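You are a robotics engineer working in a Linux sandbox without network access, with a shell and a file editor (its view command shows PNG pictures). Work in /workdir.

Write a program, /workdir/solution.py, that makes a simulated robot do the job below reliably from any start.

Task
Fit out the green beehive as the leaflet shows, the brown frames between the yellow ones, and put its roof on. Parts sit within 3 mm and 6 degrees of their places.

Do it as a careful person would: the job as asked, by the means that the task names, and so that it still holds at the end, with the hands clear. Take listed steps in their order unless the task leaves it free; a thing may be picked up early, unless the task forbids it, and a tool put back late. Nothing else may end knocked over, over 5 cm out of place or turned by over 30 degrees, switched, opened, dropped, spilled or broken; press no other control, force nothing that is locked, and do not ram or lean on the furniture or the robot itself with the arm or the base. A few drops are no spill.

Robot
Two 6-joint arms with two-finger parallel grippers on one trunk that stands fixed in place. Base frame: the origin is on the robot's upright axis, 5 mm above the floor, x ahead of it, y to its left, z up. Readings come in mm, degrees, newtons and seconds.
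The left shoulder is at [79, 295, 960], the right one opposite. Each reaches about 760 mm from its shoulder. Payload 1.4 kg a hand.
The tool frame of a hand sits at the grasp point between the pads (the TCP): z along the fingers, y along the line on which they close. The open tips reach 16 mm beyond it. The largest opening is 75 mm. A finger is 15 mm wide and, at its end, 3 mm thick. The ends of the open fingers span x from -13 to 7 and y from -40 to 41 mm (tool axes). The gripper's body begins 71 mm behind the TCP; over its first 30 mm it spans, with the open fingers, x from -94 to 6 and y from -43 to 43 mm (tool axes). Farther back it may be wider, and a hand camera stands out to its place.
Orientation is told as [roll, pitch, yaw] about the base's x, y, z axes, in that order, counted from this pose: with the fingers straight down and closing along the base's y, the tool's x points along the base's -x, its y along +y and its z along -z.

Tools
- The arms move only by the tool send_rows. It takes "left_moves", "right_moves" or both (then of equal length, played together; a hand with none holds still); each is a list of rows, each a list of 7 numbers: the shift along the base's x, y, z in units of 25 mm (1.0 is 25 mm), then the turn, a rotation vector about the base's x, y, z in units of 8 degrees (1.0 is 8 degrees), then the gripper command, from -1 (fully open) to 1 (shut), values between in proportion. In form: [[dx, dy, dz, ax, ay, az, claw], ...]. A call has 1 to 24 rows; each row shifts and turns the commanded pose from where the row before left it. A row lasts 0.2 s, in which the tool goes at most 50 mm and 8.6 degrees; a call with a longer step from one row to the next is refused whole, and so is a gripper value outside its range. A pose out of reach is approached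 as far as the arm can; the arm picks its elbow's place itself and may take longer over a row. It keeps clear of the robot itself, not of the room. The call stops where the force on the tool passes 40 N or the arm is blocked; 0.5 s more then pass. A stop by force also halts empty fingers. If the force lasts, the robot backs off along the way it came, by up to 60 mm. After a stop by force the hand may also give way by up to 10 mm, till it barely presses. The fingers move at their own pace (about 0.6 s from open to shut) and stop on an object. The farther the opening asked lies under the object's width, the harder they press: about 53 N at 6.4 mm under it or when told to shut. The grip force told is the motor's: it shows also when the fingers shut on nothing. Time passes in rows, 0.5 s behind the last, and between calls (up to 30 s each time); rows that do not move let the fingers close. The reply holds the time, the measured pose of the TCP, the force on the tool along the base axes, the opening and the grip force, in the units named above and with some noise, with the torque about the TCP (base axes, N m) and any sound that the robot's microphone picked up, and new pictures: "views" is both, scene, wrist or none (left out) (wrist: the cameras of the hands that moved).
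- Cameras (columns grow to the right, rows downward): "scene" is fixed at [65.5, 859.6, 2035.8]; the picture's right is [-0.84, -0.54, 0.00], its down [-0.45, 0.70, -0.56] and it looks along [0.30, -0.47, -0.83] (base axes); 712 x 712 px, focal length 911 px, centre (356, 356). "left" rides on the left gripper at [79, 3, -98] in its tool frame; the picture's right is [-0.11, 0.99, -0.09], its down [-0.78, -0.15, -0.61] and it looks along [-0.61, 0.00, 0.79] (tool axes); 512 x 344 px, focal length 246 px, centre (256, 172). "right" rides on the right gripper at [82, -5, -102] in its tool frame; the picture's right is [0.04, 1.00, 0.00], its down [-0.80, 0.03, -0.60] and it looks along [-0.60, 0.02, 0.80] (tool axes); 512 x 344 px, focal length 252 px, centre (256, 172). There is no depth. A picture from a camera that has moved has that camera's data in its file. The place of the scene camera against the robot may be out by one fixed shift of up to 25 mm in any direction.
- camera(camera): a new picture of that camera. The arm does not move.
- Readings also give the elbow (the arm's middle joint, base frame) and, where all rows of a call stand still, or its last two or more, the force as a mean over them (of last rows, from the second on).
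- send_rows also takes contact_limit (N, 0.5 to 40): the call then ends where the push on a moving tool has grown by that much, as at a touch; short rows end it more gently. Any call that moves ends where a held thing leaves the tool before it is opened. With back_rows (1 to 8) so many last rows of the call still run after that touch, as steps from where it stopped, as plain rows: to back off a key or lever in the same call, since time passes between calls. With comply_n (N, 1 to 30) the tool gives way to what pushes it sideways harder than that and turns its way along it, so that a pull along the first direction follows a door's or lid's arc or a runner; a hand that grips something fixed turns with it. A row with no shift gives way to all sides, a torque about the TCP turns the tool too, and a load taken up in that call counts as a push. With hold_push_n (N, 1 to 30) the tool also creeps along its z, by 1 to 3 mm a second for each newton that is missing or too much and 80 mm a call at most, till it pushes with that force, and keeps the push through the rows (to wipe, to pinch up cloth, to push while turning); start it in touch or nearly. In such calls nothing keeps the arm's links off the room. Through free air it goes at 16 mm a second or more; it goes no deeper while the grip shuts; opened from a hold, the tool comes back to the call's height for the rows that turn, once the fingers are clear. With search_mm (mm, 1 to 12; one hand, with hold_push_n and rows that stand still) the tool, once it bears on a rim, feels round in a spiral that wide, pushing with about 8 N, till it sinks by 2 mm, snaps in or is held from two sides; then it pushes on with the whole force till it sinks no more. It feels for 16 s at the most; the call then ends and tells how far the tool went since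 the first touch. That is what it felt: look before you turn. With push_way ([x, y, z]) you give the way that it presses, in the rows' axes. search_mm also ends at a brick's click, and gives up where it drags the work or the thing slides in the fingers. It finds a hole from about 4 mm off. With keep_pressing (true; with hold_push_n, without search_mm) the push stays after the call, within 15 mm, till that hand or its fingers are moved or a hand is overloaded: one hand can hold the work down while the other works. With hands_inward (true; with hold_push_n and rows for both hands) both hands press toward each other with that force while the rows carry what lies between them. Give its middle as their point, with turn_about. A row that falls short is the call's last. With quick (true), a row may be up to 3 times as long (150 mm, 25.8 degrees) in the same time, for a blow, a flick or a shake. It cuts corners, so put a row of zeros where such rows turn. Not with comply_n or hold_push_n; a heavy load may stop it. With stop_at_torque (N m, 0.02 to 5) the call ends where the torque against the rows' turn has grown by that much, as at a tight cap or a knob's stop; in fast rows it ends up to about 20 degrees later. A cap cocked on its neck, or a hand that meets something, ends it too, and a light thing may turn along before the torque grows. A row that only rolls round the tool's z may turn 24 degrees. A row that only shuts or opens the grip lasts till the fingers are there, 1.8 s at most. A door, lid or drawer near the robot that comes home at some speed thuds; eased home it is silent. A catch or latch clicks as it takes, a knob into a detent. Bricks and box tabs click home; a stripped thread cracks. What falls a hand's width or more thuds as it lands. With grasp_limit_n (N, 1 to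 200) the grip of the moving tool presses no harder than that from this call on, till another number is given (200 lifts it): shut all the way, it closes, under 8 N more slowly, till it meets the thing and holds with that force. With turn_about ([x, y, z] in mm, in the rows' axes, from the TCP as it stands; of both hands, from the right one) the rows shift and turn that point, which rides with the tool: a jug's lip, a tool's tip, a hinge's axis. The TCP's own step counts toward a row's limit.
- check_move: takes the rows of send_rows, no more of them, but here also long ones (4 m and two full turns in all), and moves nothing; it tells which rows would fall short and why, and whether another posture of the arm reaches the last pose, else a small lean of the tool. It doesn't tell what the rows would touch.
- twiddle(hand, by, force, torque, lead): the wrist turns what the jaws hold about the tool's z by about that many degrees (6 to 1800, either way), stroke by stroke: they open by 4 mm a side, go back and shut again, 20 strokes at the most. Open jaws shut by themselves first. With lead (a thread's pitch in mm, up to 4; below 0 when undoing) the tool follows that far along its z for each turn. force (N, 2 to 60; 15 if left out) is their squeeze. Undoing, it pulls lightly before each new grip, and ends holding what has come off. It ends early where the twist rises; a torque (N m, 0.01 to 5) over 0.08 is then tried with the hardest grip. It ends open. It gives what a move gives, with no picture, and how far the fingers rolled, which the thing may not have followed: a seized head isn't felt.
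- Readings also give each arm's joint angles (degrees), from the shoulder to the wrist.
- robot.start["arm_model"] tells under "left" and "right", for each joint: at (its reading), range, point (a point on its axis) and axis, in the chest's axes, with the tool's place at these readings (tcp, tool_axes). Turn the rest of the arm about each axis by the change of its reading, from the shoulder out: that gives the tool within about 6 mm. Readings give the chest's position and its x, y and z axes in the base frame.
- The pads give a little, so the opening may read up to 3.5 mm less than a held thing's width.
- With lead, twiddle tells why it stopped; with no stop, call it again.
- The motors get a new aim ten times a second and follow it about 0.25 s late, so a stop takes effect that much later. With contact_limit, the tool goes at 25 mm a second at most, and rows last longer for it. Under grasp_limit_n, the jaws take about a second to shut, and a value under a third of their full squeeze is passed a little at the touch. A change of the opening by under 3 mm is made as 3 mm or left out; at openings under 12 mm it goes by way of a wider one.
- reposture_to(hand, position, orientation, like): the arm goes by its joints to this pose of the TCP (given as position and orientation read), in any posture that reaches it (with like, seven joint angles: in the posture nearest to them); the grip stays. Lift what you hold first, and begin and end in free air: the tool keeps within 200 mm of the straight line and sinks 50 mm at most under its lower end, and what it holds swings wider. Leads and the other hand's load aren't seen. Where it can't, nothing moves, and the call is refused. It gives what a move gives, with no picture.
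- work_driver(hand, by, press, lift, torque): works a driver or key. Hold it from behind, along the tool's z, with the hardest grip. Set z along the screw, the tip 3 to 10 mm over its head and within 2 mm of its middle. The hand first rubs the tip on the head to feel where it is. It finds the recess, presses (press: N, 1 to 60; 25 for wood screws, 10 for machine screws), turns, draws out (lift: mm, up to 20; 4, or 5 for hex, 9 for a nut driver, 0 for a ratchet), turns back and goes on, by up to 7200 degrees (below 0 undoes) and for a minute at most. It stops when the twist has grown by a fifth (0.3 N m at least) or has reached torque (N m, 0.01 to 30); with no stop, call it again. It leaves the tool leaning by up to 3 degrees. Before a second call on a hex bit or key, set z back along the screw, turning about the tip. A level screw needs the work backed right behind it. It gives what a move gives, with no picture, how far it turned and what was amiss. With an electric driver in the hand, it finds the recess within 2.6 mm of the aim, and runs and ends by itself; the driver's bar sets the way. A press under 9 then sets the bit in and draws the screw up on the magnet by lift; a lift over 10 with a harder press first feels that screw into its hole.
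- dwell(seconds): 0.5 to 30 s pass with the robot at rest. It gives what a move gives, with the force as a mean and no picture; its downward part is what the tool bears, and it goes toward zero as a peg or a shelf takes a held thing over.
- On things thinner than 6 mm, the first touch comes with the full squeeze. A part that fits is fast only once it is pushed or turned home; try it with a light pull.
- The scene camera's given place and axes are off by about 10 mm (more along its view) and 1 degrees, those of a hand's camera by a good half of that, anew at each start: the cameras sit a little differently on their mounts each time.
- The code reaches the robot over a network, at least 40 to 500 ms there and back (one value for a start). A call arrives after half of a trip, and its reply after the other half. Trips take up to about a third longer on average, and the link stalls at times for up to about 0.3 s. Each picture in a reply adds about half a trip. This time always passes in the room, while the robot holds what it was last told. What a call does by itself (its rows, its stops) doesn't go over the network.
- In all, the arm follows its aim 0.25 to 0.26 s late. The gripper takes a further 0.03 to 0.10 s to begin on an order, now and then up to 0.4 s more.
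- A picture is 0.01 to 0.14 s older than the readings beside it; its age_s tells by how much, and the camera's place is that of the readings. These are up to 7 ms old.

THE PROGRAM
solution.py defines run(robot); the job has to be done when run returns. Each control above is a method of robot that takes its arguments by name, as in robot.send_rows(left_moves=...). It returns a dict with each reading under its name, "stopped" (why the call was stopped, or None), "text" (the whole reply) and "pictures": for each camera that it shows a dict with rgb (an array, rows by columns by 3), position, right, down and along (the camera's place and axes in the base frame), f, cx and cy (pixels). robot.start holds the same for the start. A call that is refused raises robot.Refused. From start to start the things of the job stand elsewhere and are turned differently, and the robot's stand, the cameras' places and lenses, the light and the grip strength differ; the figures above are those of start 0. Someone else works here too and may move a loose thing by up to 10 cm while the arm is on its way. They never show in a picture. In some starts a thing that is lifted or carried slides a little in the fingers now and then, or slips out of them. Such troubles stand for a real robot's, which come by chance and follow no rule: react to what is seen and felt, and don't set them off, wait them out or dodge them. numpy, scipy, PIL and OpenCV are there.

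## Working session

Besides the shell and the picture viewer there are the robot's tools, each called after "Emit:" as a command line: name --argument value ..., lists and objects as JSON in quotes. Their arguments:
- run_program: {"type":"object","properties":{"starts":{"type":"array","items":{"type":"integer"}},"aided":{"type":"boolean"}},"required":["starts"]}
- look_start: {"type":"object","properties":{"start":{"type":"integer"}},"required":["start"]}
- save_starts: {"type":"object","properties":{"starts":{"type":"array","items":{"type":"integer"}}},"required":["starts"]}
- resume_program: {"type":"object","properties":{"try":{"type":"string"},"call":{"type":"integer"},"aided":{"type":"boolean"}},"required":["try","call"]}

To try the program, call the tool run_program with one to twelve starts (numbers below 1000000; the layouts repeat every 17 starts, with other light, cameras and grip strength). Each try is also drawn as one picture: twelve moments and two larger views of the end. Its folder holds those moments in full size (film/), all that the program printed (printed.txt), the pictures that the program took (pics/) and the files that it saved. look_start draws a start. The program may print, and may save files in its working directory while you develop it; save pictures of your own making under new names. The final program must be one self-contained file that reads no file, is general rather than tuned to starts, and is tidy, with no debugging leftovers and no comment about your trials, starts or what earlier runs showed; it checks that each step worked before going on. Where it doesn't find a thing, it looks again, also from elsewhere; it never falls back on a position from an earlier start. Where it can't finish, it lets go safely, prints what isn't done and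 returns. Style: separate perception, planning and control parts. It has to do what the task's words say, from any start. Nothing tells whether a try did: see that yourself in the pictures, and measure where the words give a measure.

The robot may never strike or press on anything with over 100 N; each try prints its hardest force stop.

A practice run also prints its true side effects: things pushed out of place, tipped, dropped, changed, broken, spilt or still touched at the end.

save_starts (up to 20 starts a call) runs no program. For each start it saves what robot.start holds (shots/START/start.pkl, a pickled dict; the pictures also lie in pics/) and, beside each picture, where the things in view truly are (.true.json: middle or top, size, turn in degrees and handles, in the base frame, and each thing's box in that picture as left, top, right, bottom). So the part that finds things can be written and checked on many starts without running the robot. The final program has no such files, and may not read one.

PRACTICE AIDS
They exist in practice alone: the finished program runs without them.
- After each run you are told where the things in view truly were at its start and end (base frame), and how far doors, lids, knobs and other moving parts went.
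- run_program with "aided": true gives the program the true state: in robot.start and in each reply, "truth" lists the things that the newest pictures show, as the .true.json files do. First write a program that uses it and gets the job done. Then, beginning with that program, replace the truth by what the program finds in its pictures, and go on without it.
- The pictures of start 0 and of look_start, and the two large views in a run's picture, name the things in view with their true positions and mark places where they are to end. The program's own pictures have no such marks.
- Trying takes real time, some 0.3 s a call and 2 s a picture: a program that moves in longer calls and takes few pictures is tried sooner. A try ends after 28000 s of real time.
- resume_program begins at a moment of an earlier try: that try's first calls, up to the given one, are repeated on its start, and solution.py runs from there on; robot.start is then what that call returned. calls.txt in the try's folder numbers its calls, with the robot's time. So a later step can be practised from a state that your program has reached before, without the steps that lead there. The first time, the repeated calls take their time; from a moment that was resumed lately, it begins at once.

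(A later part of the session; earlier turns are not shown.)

```bash
cd /workdir && ls && cat build.py && wc -l src/* && cat src/a_geometry.py
```

```text
build.py
dev
env.sh
pics
runs
shots
solution.py
src
start0
tmp
import sys,glob
s=''.join(open(f).read() for f in sorted(glob.glob('/workdir/src/*.py')))
open('/workdir/dev/sol.py','w').write(s)
if len(sys.argv)>1:
    for f in sys.argv[1:]:
        if f!='final': s+='\n\n'+open('/workdir/dev/'+f+'.py').read()
    open('/workdir/solution.py','w').write(s)
  202 src/a_geometry.py
  210 src/b_shapes.py
  245 src/c_belief.py
  528 src/d_vision.py
  262 src/e_planning.py
  152 src/g_control.py
 1599 total
"""Fit out the model beehive as its leaflet shows, and put the roof on.

The file has five parts:
  models      the geometry of the robot and of the kit,
  perception  one Kalman filter over the arms' errors and all poses, fed by edges in the pictures,
  planning    grasps, hand-overs, viewpoints and paths that touch nothing,
  control     arm motion that allows for the friction in the joints,
  the job     the leaflet's steps, each checked before the next.

Lengths are in mm and angles in radians unless a name says otherwise. Poses are 4 x 4 matrices and
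twists are (shift, rotation vector). The world frame has the base's axes, with z = 0 on the table top.
"""
import itertools
from contextlib import contextmanager, suppress
from dataclasses import dataclass, replace
from types import SimpleNamespace

import cv2
import numpy as np
from scipy.linalg import block_diag
from scipy.spatial.transform import Rotation

# ======================================================================================================
# Models: poses
# ======================================================================================================

DEG = np.pi / 180
X, Y, Z = np.eye(3)
BOTH_WAYS = (-1, 1)


def placed(position=(0, 0, 0), rotation=np.eye(3)):
    position, rotation = np.asarray(position, float), np.asarray(rotation, float)
    pose = np.zeros(np.broadcast_shapes(position.shape[:-1], rotation.shape[:-2]) + (4, 4))
    pose[..., :3, :3], pose[..., :3, 3], pose[..., 3, 3] = rotation, position, 1
    return pose


def turned(axis, angle):
    """A turn about the x, y or z axis (0, 1 or 2)."""
    i, j = (axis + 1) % 3, (axis + 2) % 3
    pose = np.zeros(np.shape(angle) + (4, 4))
    pose[..., axis, axis] = pose[..., 3, 3] = 1
    pose[..., i, i] = pose[..., j, j] = np.cos(angle)
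    pose[..., j, i] = np.sin(angle)
    pose[..., i, j] = -pose[..., j, i]
    return pose


def moved(twist):
    twist = np.array(twist, float)
    return placed(twist[..., :3], Rotation.from_rotvec(twist[..., 3:]).as_matrix())


def twist_of(pose):
    return np.concatenate([pose[..., :3, 3], Rotation.from_matrix(pose[..., :3, :3]).as_rotvec()], -1)


def inverse(pose):
    back = pose[..., :3, :3].swapaxes(-1, -2)
    return placed(-(back @ pose[..., :3, 3:])[..., 0], back)


def carry(pose, points):
    return points @ pose[..., :3, :3].swapaxes(-1, -2) + pose[..., None, :3, 3]


def adjoint(pose):
    """Maps a twist in the frame `pose` to the same motion told in the outer frame."""
    (x, y, z), rotation = pose[:3, 3], pose[:3, :3]
    out = np.zeros((6, 6))
    out[:3, :3] = out[3:, 3:] = rotation
    out[:3, 3:] = np.array([[0, -z, y], [z, 0, -x], [-y, x, 0]]) @ rotation
    return out


def length(vectors):
    return np.linalg.norm(vectors, axis=-1)


def unit(vectors):
    return vectors / (length(vectors)[..., None] + 1e-12)


def grid(*axes):
    return np.array(list(itertools.product(*axes)), float)


def between(first, last, count):
    """Poses on the straight way from `first` to `last`, both included."""
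    return first @ moved(np.outer(np.linspace(0, 1, count), twist_of(inverse(first) @ last)))


# ======================================================================================================
# Models: the robot
# ======================================================================================================

SIDES = {'left': 1, 'right': -1}
SHOULDERS = {hand: np.array([60.0, 300 * side, 960]) for hand, side in SIDES.items()}
# For each joint: the offset from the joint before, the axis, and the sense of the turn.
LINKS = [((0, 0, 0), 2, 1), ((20, 0, 0), 1, 1), ((0, 0, 264), 1, 1),
         ((-60, 0, 245), 1, 1), ((0, 0, 74), 0, -1), ((0, 0, 0), 2, -1)]
FLANGE_TO_TOOL = placed((44, 0, 166.3))
JOINT_LOW = np.array([-145, -86, 22, -88, -88, -118]) * DEG
JOINT_HIGH = np.array([145, 116, 173, 88, 88, 118]) * DEG
# The link that bears a mass, the mass's place on it, and its kilograms.
MASSES = [(1, (0, 0, 132), 1.47), (2, (-54, 0, 122), 0.98), (3, (-55, 0, 62), 0.47),
          (4, (0, 0, 0), 0.40), (5, (0, 0, 75), 0.55)]
FULL_GAP = 75.0
PAD_MIDDLE = np.array([-1.5, 0, 9])
# Sections through a finger in the tool frame: z, x of its back and its front, and its thickness.
FINGER = np.array([[16.3, -5.7, 5.1, 2.3], [9, -12.8, 7.1, 2.3], [0, -20, 6.7, 4.2], [-10, -27.4, 6.7, 5.9],
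                   [-20, -35.5, 7.1, 9.1], [-30, -43, 7.2, 13.4], [-40, -53, 7.2, 17.6],
                   [-50, -75, 7.2, 21.6], [-62, -94, 7.2, 23]])


def link_frames(joints):
    """The frames of the six links and of the tool, from the foot of the arm."""
    frame, frames = np.eye(4), []
    for index, (offset, axis, sense) in enumerate(LINKS):
        step = turned(axis, sense * joints[..., index])
        step[..., :3, 3] = offset
        frame = frame @ step
        frames.append(frame)
    return np.stack(frames + [frame @ FLANGE_TO_TOOL], -3)


def joint_twists(frames):
    """One row for each joint: the twist that a turn of it gives, in the frame that `frames` are in."""
    axes = np.stack([sense * frames[..., i, :3, axis] for i, (_, axis, sense) in enumerate(LINKS)], -2)
    return np.concatenate([np.cross(frames[..., :6, :3, 3], axes), axes], -1)


def gravity_torques(frames):
    """The torque in N m that the arm's own weight puts on each joint."""
    twists = joint_twists(frames)
    torques = np.zeros(twists.shape[:-1])
    for link, place, mass in MASSES:
        point = carry(frames[..., link, :, :], np.array([place]))
        rise = twists[..., 2] + twists[..., 3] * point[..., 1] - twists[..., 4] * point[..., 0]
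        torques[..., :link + 1] -= 9.81e-3 * mass * rise[..., :link + 1]
    return torques


def solve_joints(tool):
    """The joint angles for tool poses told from the foot of the arm; NaN where they are too far."""
    wrist = (tool @ inverse(FLANGE_TO_TOOL))[..., :3, 3]
    swing = np.arctan2(wrist[..., 1], wrist[..., 0])
    in_plane = turned(2, -swing) @ tool
    pitch = np.arctan2(in_plane[..., 0, 2], in_plane[..., 2, 2]) % (2 * np.pi)
    out = length(wrist[..., :2]) - 20 - 74 * np.sin(pitch)
    up = wrist[..., 2] - 74 * np.cos(pitch)
    upper, fore = 264, np.hypot(60, 245)
    cosine = (out ** 2 + up ** 2 - upper ** 2 - fore ** 2) / (2 * upper * fore)
    bend = np.arccos(np.where(np.abs(cosine) > 1, np.nan, cosine))
    shoulder = np.arctan2(out, up) - np.arctan2(fore * np.sin(bend), upper + fore * cosine)
    elbow = bend + np.arctan2(60, 245)
    rest = turned(1, -pitch) @ in_plane
    return np.stack([swing, shoulder, elbow, pitch - shoulder - elbow,
                     np.arctan2(rest[..., 1, 2], rest[..., 2, 2]),
                     np.arctan2(rest[..., 0, 1], rest[..., 0, 0])], -1)


def joint_room(joints):
    """How far the joint nearest to a limit is from it; negative where there is no such posture."""
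    return np.nan_to_num(np.minimum(joints - JOINT_LOW, JOINT_HIGH - joints).min(-1), nan=-1.0)


def ball_row(first, last, radius, count):
    return np.c_[np.linspace(first, last, count), np.full(count, radius)]


def gripper_balls(gap, camera):
    """Balls (x, y, z, radius) in the tool frame that fill the gripper and its camera."""
    balls = []
    for z in (14.8, 10, 5, 0, -6, -13, -21, -30, -40, -54):
        back, front, thickness = (np.interp(-z, -FINGER[:, 0], FINGER[:, i]) for i in (1, 2, 3))
        radius = thickness / 2 + 0.3
        for side in BOTH_WAYS:
            y = side * (gap / 2 + radius)
            balls.append(ball_row((back + 0.7 * radius, y, z), (front - 0.8 * radius, y, z), radius, 4))
    balls += [ball_row((-82, y, -77), (-6, y, -77), 14, 4) for y in (-33, 0, 33)]
    balls += [ball_row((-44, 0, -105), (-44, 0, -170), 32, 3), ball_row((0, 0, -112), camera + (6, 0, -8), 8, 5),
              [[*(camera + (6, 0, -8)), 18]]]
    return np.vstack(balls)


def gripper_blocks(gap):
    """Corner sets in the tool frame whose convex hulls cover the fingers and their carriage."""
    blocks = [grid((-94, 8), np.multiply(BOTH_WAYS, max(52, gap / 2 + 26)), (-60, -90))]
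    for side in BOTH_WAYS:
        sections = [grid((back, front), (side * gap / 2, side * (gap / 2 + thickness)), (z,))
                    for z, back, front, thickness in FINGER]
        blocks += [np.vstack(pair) for pair in zip(sections, sections[1:])]
    return blocks


LINK_BALLS = {1: ball_row((0, 0, 0), (0, 0, 264), 46, 7),
              2: ball_row((-60, 0, 40), (-60, 0, 245), 40, 6),
              3: np.array([[0, 0, 35, 36], [-45, 0, 45, 36], [-68, 0, 74, 40]])}
# The bench that bears the arms, in the base frame: lowest and highest corner.
TRUNK = np.array([[-200.0, -460, 805], [160, 460, 895]])
```

```bash
cd /workdir && cat src/b_shapes.py src/c_belief.py
```

```text
# ======================================================================================================
# Models: the kit
# ======================================================================================================

# Looks of each material as (log brightness, log red/green, log green/blue): the mean on faces that are
# turned up, the mean on the others, and the spread.
MATERIALS = {
    'table': ((-0.50, 0.14, 0.32), (-0.50, 0.14, 0.32), (0.40, 0.06, 0.08)),
    'black': ((-2.00, 0.03, 0.12), (-2.00, 0.03, 0.12), (0.30, 0.10, 0.12)),
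    'robot': ((-1.40, 0.02, 0.03), (-1.40, 0.02, 0.03), (0.45, 0.09, 0.12)),
    'green': ((-1.00, -0.22, 0.48), (-1.05, -0.23, 0.51), (0.50, 0.09, 0.12)),
    'liner': ((-0.70, 0.18, 0.40), (-0.70, 0.18, 0.40), (0.45, 0.09, 0.13)),
    'metal': ((-0.75, -0.02, 0.13), (-0.86, 0.10, 0.30), (0.38, 0.09, 0.12)),
    'lid': ((-0.62, 0.08, 0.15), (-0.78, 0.12, 0.28), (0.30, 0.07, 0.11)),
    'blue': ((-0.75, -0.38, -0.35), (-1.24, -0.34, -0.34), (0.55, 0.20, 0.18)),
    'cork': ((-0.85, 0.34, 0.48), (-1.50, 0.43, 0.55), (0.30, 0.07, 0.11)),
    'handle': ((-0.65, 0.31, 0.45), (-1.15, 0.40, 0.50), (0.28, 0.08, 0.11)),
    'board': ((-0.83, 0.31, 0.24), (-1.65, 0.39, 0.30), (0.30, 0.09, 0.10)),
    'pale': ((-0.15, 0.07, 0.19), (-0.80, 0.20, 0.37), (0.33, 0.07, 0.10)),
    'wood': ((-1.21, 0.33, 0.43), (-1.42, 0.40, 0.47), (0.42, 0.08, 0.13)),
    'white': ((-0.08, 0.01, 0.03), (-0.65, 0.08, 0.15), (0.28, 0.06, 0.10)),
    'yellow': ((-0.45, 0.11, 0.97), (-1.00, 0.23, 1.04), (0.38, 0.10, 0.26)),
    'brown': ((-0.90, 0.47, 0.33), (-1.50, 0.54, 0.37), (0.35, 0.11, 0.12)),
    'any bar': ((-0.66, 0.29, 0.62), (-1.30, 0.39, 0.70), (0.40, 0.22, 0.36)),
    'comb': ((-0.70, 0.24, 0.48), (-1.20, 0.27, 0.44), (0.58, 0.12, 0.16)),
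    'grating': ((-0.50, 0.06, 0.12), (-1.10, 0.15, 0.25), (0.50, 0.10, 0.17)),
    'vent': ((-0.45, 0.04, 0.08), (-1.00, 0.15, 0.26), (0.38, 0.07, 0.11)),
    'orange': ((-0.65, 0.44, 0.82), (-1.20, 0.70, 0.86), (0.28, 0.12, 0.25)),
    'red': ((-0.99, 1.02, 0.13), (-1.55, 1.13, 0.26), (0.32, 0.26, 0.14)),
}
MATERIAL_INDEX = {name: index for index, name in enumerate(MATERIALS)}
BOX, POST, HOLE = range(3)


def box(xs, ys, zs, material):
    low, high = np.sort([xs, ys, zs]).T
    return BOX, low, high, MATERIAL_INDEX[material]


def slab(width, depth, zs, material):
    return box((-width / 2, width / 2), (-depth / 2, depth / 2), zs, material)


def post(diameter, zs, material, at=(0, 0), kind=POST):
    """An upright cylinder; as a HOLE it is bored through the first solid of its shape."""
    half = np.array(BOTH_WAYS) * diameter / 2
    return (kind,) + box(at[0] + half, at[1] + half, zs, material)[1:]


class Shape:
    """A union of boxes and upright cylinders, with sample points along their edges."""

    SPACING = 2.0

    def __init__(self, solids):
        self.kind, self.low, self.high, self.material = (np.array(column) for column in zip(*solids))
        self.bounds = np.array([self.low.min(0), self.high.max(0)])
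        self.middle = self.bounds.mean(0)
        self.core = np.average((self.low + self.high) / 2, 0, np.prod(self.high - self.low, 1))
        self.radius = length(self.bounds[1] - self.middle)
        lines = [line for solid in zip(self.kind, self.low, self.high) for line in self._lines(*solid)]
        self.edge_points, self.edge_ways = (np.vstack(column) for column in zip(*lines))
        hull = np.vstack([points[np.unique(np.r_[0:len(points):8, -1])] for points, _ in lines])
        self.skin = hull[np.unique(np.round(hull / 4), axis=0, return_index=True)[1]]

    def _straight(self, first, last):
        count = max(1, int(length(last - first) / self.SPACING))
        shares = (np.arange(count)[:, None] + 0.9) / (count + 0.8)
        return first + shares * (last - first), np.tile(unit(last - first), (count, 1))

    def _lines(self, kind, low, high):
        if kind == BOX:
            corners = grid(*zip(low, high))
            return [self._straight(a, b) for a, b in itertools.combinations(corners, 2) if (a != b).sum() == 1]
        radius = (high[0] - low[0]) / 2
        angles = np.linspace(0, 2 * np.pi, int(2 * np.pi * radius / self.SPACING), endpoint=False)
        spokes = np.c_[np.cos(angles), np.sin(angles), 0 * angles]
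        return [(np.r_[low[:2] + radius, z] + radius * spokes, np.cross(Z, spokes)) for z in (low[2], high[2])]

    def edges(self, eye):
        """Points and directions of the edges, with the outlines of the cylinders as seen from `eye`."""
        lines = [(self.edge_points, self.edge_ways)]
        for low, high in zip(self.low[self.kind == POST], self.high[self.kind == POST]):
            radius = (high[0] - low[0]) / 2
            away = eye[:2] - low[:2] - radius
            for side in BOTH_WAYS:
                angle = np.arctan2(away[1], away[0]) + side * np.arccos(radius / max(length(away), radius))
                foot = low[:2] + radius * (1 + np.array([np.cos(angle), np.sin(angle)]))
                lines.append(self._straight(np.r_[foot, low[2]], np.r_[foot, high[2]]))
        return [np.vstack(column) for column in zip(*lines)]

    def cast(self, eye, rays):
        """For each ray: how far it goes, and the material and the outward normal where it ends."""
        rays = np.where(np.abs(rays) < 1e-9, 1e-9, rays)
        first, second = ((bound - eye).T[:, None] / rays.T[..., None]
                         for bound in (self.low + 0.02, self.high - 0.02))
        near, far = np.minimum(first, second), np.maximum(first, second)
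        for i in np.flatnonzero(self.kind != BOX):
            away = eye[:2] - (self.low[i, :2] + self.high[i, :2]) / 2
            radius = (self.high[i, 0] - self.low[i, 0]) / 2 + (0.05 if self.kind[i] == HOLE else -0.05)
            a, b = (rays[:, :2] ** 2).sum(1), rays[:, :2] @ away
            square = b * b - a * (away @ away - radius ** 2)
            root = np.where(square > 0, np.sqrt(np.abs(square)), -1e3)
            near[:2, :, i], far[:2, :, i] = (-b - root) / a, (-b + root) / a
        entry = near.max(0)
        for i in np.flatnonzero(self.kind == HOLE):
            inside = (entry[:, 0] >= near[0, :, i]) & (entry[:, 0] <= far[0, :, i])
            entry[inside, 0] = near[0, inside, 0] = far[0, inside, i]
            entry[:, i] = np.inf
        entry[(entry > far.min(0)) | (entry < 0)] = np.inf
        each, solid = np.arange(len(rays)), entry.argmin(1)
        normals = -np.sign(rays) * np.eye(3)[near[:, each, solid].argmax(0)]
        return entry[each, solid], self.material[solid], normals

    def distance(self, points):
        """The signed distance of points from the shape, its holes taken as filled."""
        solid = self.kind != HOLE
        half = (self.high - self.low)[solid] / 2
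        offsets = np.abs(points[:, None] - self.low[solid] - half)
        posts = self.kind[solid] == POST
        offsets[:, posts, 0], offsets[:, posts, 1] = length(offsets[:, posts, :2]), 0
        return outside(offsets - half).min(1)


def outside(excess):
    """The signed distance from a box, given by how much a point exceeds its half sizes."""
    return length(np.maximum(excess, 0)) + np.minimum(excess.max(-1), 0)


# The hive's frame has its origin under the middle of the box, the feeder's end at +x, the front at -y.
FRONT, RIM, LEDGE = -70.0, 142.5, 119.0
ENTRANCE_X, VENT_X = -50.4, 55.4
FEED_HOLE, CELL_HOLE = (79.4, 30.1), (-56.2, 0)


def hive_solids():
    solids = [slab(245.6, 140, (0, 13.5), 'green')]
    spacers = [(-105, -100), (-79.8, -66.1), (-45.8, -32.1), (-11.7, 2.2), (22.2, 33.1), (47.5, 69.2),
               (89.5, 105.5)]
    for side in BOTH_WAYS:
        def pair(a, b, middle=0.0):
            return middle + side * a, middle + side * b
        solids += [box((-122.8, 122.8), pair(63.3, 70), (0, RIM), 'green'),
                   box(pair(116.1, 122.8), (-70, 70), (0, RIM), 'green'),
                   box((-116.1, 116.1), pair(54.1, 63.3), (13.5, LEDGE), 'liner'),
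                   box(pair(106.9, 116.1), (-63.3, 63.3), (13.5, 135), 'liner'),
                   box(pair(29.3, 42.3, ENTRANCE_X), (FRONT, FRONT - 32.3), (1.1, 7.2), 'metal'),
                   box(pair(36, 42.3, ENTRANCE_X), (FRONT, FRONT - 32.3), (7.2, 13.9), 'metal'),
                   box(pair(29.3, 42.3, ENTRANCE_X), (FRONT, FRONT - 28.1), (13.9, 17), 'metal')]
        solids += [box(xs, pair(54.1, 63.3), (LEDGE, 125.7), 'metal') for xs in spacers]
        for x in (ENTRANCE_X, VENT_X):
            solids += [box(pair(20.9, 25.2, x), (FRONT, FRONT - 5.5), (21, 59), 'metal'),
                       box(pair(16, 25.2, x), (FRONT - 5.5, FRONT - 8.3), (21, 55.3), 'metal')]
    for x in (ENTRANCE_X, VENT_X):
        solids += [box((x - 25.2, x + 25.2), (FRONT, FRONT - 8.3), (18, 21), 'metal'),
                   box((x - 13, x + 13), (FRONT, FRONT - 0.2), (23, 41), 'black')]
    return solids


def rack_solids():
    solids = [slab(194, 128, (0, 4.4), 'wood')]
    for ys in ((-64, -55.4), (55.4, 64)):
        solids.append(box((-97, 97), ys, (92, 112), 'wood'))
        for side in BOTH_WAYS:
            solids.append(box((88 * side, 97 * side), ys, (4.4, 92), 'wood'))
            solids += [box((a * side, b * side), ys, (112, 116.7), 'wood') for a, b in ((8, 27.5), (48.5, 65.5),
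                                                                                       (87, 97))]
    return solids


def feeder_solids():
    solids = [slab(46.4, 100.6, (0, 3), 'blue')]
    for side in BOTH_WAYS:
        solids += [box((21.2 * side, 23.2 * side), (-50.3, 50.3), (0, 83.7), 'blue'),
                   box((-23.2, 23.2), (48.3 * side, 50.3 * side), (0, 83.7), 'blue'),
                   box((-8.8, 8.8), (50.3 * side, 61.9 * side), (70, 83.7), 'blue')]
    return solids


def frame_solids(material):
    return [slab(18, 124, (92.2, 106), material), slab(17.9, 97.7, (0, 92.2), 'comb')]


def slide_solids(material):
    return [slab(40, 4.1, (0, 60), material), box((-6.7, 6.7), (-21.8, -2.05), (44.4, 59.5), material)]


SHAPES = {name: Shape(solids) for name, solids in {
    'hive': hive_solids(),
    'rack': rack_solids(),
    'holder': [slab(120, 50, (0, 6), 'wood'), box((-58, 58), (-3.5, 1.5), (6, 28), 'wood'),
               box((-58, 58), (7.5, 12.5), (6, 28), 'wood')],
    'landing board': [slab(70.3, 52, (0, 5.1), 'white'), box((-14.6, 14.6), (-26, -16.4), (5.1, 21.3), 'white')],
    'entrance slide': slide_solids('yellow'),
    'vent slide': slide_solids('vent'),
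    'feeder': feeder_solids(),
    'float': [slab(38.2, 91.6, (0, 6.6), 'cork'), post(11.8, (6.6, 75), 'handle')],
    'excluder': [slab(12.3, 124, (103.5, 117), 'white'), slab(3.6, 105.4, (0, 103.5), 'grating')],
    'any frame': frame_solids('any bar'),
    'brood frame': frame_solids('brown'),
    'honey frame': frame_solids('yellow'),
    'crown board': [slab(230, 124.4, (0, 7), 'board'), slab(43.5, 15.3, (7, 25), 'pale'),
                    post(31.6, (0, 7), 'board', FEED_HOLE, HOLE), post(22.6, (0, 7), 'board', CELL_HOLE, HOLE)],
    'feed bung': [post(39.3, (8, 23.8), 'red'), post(30, (0, 8), 'red')],
    'cell plug': [post(30.5, (8, 23.6), 'orange'), post(21, (0, 8), 'orange')],
    'roof': [slab(98.7, 16, (39.7, 60.8), 'handle'), slab(262, 157, (34, 39.7), 'lid'),
             slab(262.5, 157.2, (0, 34), 'green')],
}.items()}


# ======================================================================================================
# Perception: what is believed about the arms, the cameras and the things
# ======================================================================================================

USUAL_TABLE_HEIGHT = 740.0


class Belief:
    """The mean and covariance of all unknowns. Each owner of some of them holds a slot."""

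    def __init__(self):
        self.mean, self.cov = np.zeros(0), np.zeros((0, 0))

    def add(self, spread, mean=0.0):
        first = len(self.mean)
        self.mean = np.r_[self.mean, np.broadcast_to(mean, len(spread))]
        self.cov = block_diag(self.cov, np.diag(np.square(spread)))
        return slice(first, len(self.mean))

    def fade(self, slot, kept, fresh):
        """Keeps the share `kept` of a slot's value and adds the covariance `fresh`."""
        self.mean[slot] *= kept
        self.cov[slot] *= kept
        self.cov[:, slot] *= kept
        self.cov[slot, slot] += fresh

    def columns(self, slot, block):
        out = np.zeros((len(block), len(self.mean)))
        out[:, slot] = block
        return out


class Frame:
    """An uncertain pose, fixed to its parent or, with none, to the table."""

    def __init__(self, belief):
        self.belief, self.slot = belief, belief.add(np.zeros(6))
        self.parent, self.anchor = None, None

    @property
    def known(self):
        return self.anchor is not None and (self.parent is None or self.parent.known)

    @property
    def local_pose(self):
        return self.anchor @ moved(self.belief.mean[self.slot])

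    @property
    def pose(self):
        return self.parent.pose @ self.local_pose if self.parent else self.local_pose

    def jacobian(self):
        """How the frame moves in the world, as a twist, with each unknown."""
        own = self.belief.columns(self.slot, adjoint(self.pose))
        return own + self.parent.jacobian() if self.parent else own

    def put(self, pose, spread, parent=None, about=None):
        self.parent, self.anchor = parent, inverse(parent.pose) @ pose if parent else pose
        self.belief.fade(self.slot, 0, 0)
        self.loosen(spread, about)

    def loosen(self, spread, about=None):
        """Adds doubt, in mm and degrees, along the axes of `about`; else along the world's axes."""
        about = placed(self.pose[:3, 3]) if about is None else about
        root = adjoint(inverse(self.pose) @ about) * np.multiply(spread, [1, 1, 1, DEG, DEG, DEG])
        self.belief.fade(self.slot, 1, root @ root.T)


class Thing(Frame):
    def __init__(self, belief, name, scale_slot):
        super().__init__(belief)
        self.name, self.scale_slot = name, scale_slot
        self.misses = 0

    @property
    def shape(self):
        return SHAPES[self.name]

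    @property
    def scale(self):
        return self.belief.mean[self.scale_slot][0]

    @property
    def middle_pose(self):
        return self.pose @ placed(self.shape.middle * self.scale)

    @property
    def middle(self):
        return self.middle_pose[:3, 3]


@dataclass
class Posture:
    joints: np.ndarray
    gap: float
    play: float = 0.0  # where in its free play the first joint lies, from -1 to 1


class ArmModel:
    """Where an arm truly is, given its readings. As a frame it stands for the tool."""

    WOBBLE = np.r_[[0.9] * 3, [0.2 * DEG] * 3]
    PLAY = 0.17 * DEG
    known = True

    def __init__(self, belief, hand, base):
        self.belief, self.hand = belief, hand
        self.foot = Frame(belief)
        self.foot.put(base.pose @ placed(SHOULDERS[hand]) @ turned(1, -DEG), (6, 3, 2.5, 0.2, 0.5, 0.1), base)
        self.zeros = belief.add(np.array([0.6, 0.6, 0.5, 2, 2, 2.5]) * DEG)
        self.give = belief.add(np.array([0, 0.03, 0.03, 0.25, 0.3, 0]) * DEG,
                               np.array([0, 0.045, 0.025, 0.45, 0.6, 0]) * DEG)
        self.play = belief.add([0.08 * DEG], self.PLAY)
        self.tool_error = belief.add([1.5] * 3 + [0.4 * DEG] * 3)
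        self.wobble = belief.add(self.WOBBLE)
        self.posture = None
        self.camera_mount = None

    def take_posture(self, posture):
        """The error that the model leaves is alike in postures that are near each other."""
        if self.posture is not None:
            way = length(posture.joints - self.posture.joints)
            kept = np.exp(-way ** 2 - 0.06 * min(1, way / (0.5 * DEG)))
            self.belief.fade(self.wobble, kept, np.diag((1 - kept ** 2) * self.WOBBLE ** 2))
        self.posture = posture

    def _bend(self, joints):
        mean, torques = self.belief.mean, gravity_torques(link_frames(joints))
        bend = mean[self.zeros] + mean[self.give] * torques
        bend[..., 0] += mean[self.play][0] * self.posture.play
        bend[..., 3:5] += 0.1 * DEG * np.tanh(torques[..., 3:5] / 0.03)
        return bend

    def _tool_offset(self):
        return moved(self.belief.mean[self.tool_error] + self.belief.mean[self.wobble])

    def frames(self, joints):
        frames = self.foot.pose @ link_frames(joints + self._bend(joints))
        frames[..., 6, :, :] = frames[..., 6, :, :] @ self._tool_offset()
        return frames

    def joints_for(self, tool):
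        """The readings at which the tool truly has these poses."""
        true = solve_joints(inverse(self.foot.pose) @ tool @ inverse(self._tool_offset()))
        return true - self._bend(true - self._bend(true))

    @property
    def pose(self):
        return self.frames(self.posture.joints)[6]

    def jacobian(self):
        frames = self.frames(self.posture.joints)
        twists, out = joint_twists(frames).T, self.foot.jacobian()
        out[:, self.zeros] = twists
        out[:, self.give] = twists * gravity_torques(frames)
        out[:, self.play] = twists[:, :1] * self.posture.play
        out[:, self.tool_error] = out[:, self.wobble] = adjoint(frames[6])
        return out

    def balls(self, joints, gap):
        """Middles and radii of balls that fill the arm; those of the links come first."""
        frames = self.frames(joints)
        groups = {**LINK_BALLS, 6: gripper_balls(gap, self.camera_mount[:3, 3])}
        middles = [carry(frames[..., link, :, :], balls[:, :3]) for link, balls in groups.items()]
        return np.concatenate(middles, -2), np.concatenate([balls[:, 3] for balls in groups.values()])


class World:
    """The robot and the things on the table."""

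    def __init__(self):
        self.belief = belief = Belief()
        self.base = Frame(belief)
        self.base.put(placed(-USUAL_TABLE_HEIGHT * Z), (0, 0, 12, 0, 0, 0))
        self.arms = {hand: ArmModel(belief, hand, self.base) for hand in SIDES}
        self.scene_camera = Frame(belief)
        kit_scale, holder_scale = belief.add([0.05], 1), belief.add([0.05], 1)
        names = [name for name in SHAPES if 'frame' not in name] + ['any frame'] * 4
        self.things = [Thing(belief, name, holder_scale if name == 'holder' else kit_scale) for name in names]

    def __getitem__(self, name):
        return self.named(name)[0]

    def named(self, name):
        return [thing for thing in self.things if thing.name == name]

    def known(self):
        return [thing for thing in self.things if thing.known]

    def family(self, parent):
        """A thing with all that rests in or on it."""
        return [parent] + [thing for child in self.known() if child.parent is parent
                           for thing in self.family(child)]

    def held_by(self, arm):
        return next((thing for thing in self.known() if thing.parent is arm), None)

    def other(self, arm):
        return next(other for other in self.arms.values() if other is not arm)

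    def save(self):
        return self.belief.mean.copy(), self.belief.cov.copy(), [(t.parent, t.anchor) for t in self.things]

    def restore(self, saved):
        self.belief.mean, self.belief.cov = saved[0].copy(), saved[1].copy()
        for thing, (parent, anchor) in zip(self.things, saved[2]):
            thing.parent, thing.anchor = parent, anchor

    @contextmanager
    def at(self, postures):
        """Thinks of the arms as in these postures for a while."""
        now = {hand: arm.posture for hand, arm in self.arms.items()}
        for hand, arm in self.arms.items():
            arm.take_posture(postures[hand])
        try:
            yield
        finally:
            for hand, arm in self.arms.items():
                arm.take_posture(now[hand])


def read_tool(reply, hand):
    """The tool pose as the motors tell it, from the foot of the arm."""
    rotation = Rotation.from_euler('xyz', reply[hand + '_orientation'], degrees=True).as_matrix()
    return placed(reply[hand + '_position'] - SHOULDERS[hand], rotation @ np.diag([-1, 1, -1]))


def read_joints(reply, hand):
    """The joint angles, made finer than their rounded readings with the help of the tool's."""
    side, angles = SIDES[hand], reply[hand + '_joint angles']
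    joints = DEG * np.array([-side * angles[0], angles[1], angles[3], angles[4],
                             side * (angles[5] - 90), side * angles[6]])
    frames = link_frames(joints)
    weights = np.array([10, 10, 10, 1e3, 1e3, 1e3])
    slopes = joint_twists(inverse(frames[6]) @ frames) * weights
    miss = twist_of(inverse(frames[6]) @ read_tool(reply, hand)) * weights
    return joints + np.linalg.solve(slopes @ slopes.T + 2e6 * np.eye(6), slopes @ miss)


def read_camera(shot):
    """The pose that a picture's data give its camera in the base frame."""
    axes = np.transpose([shot['right'], shot['down'], shot['along']])
    return placed(shot['position'], Rotation.from_matrix(axes).as_matrix())
```

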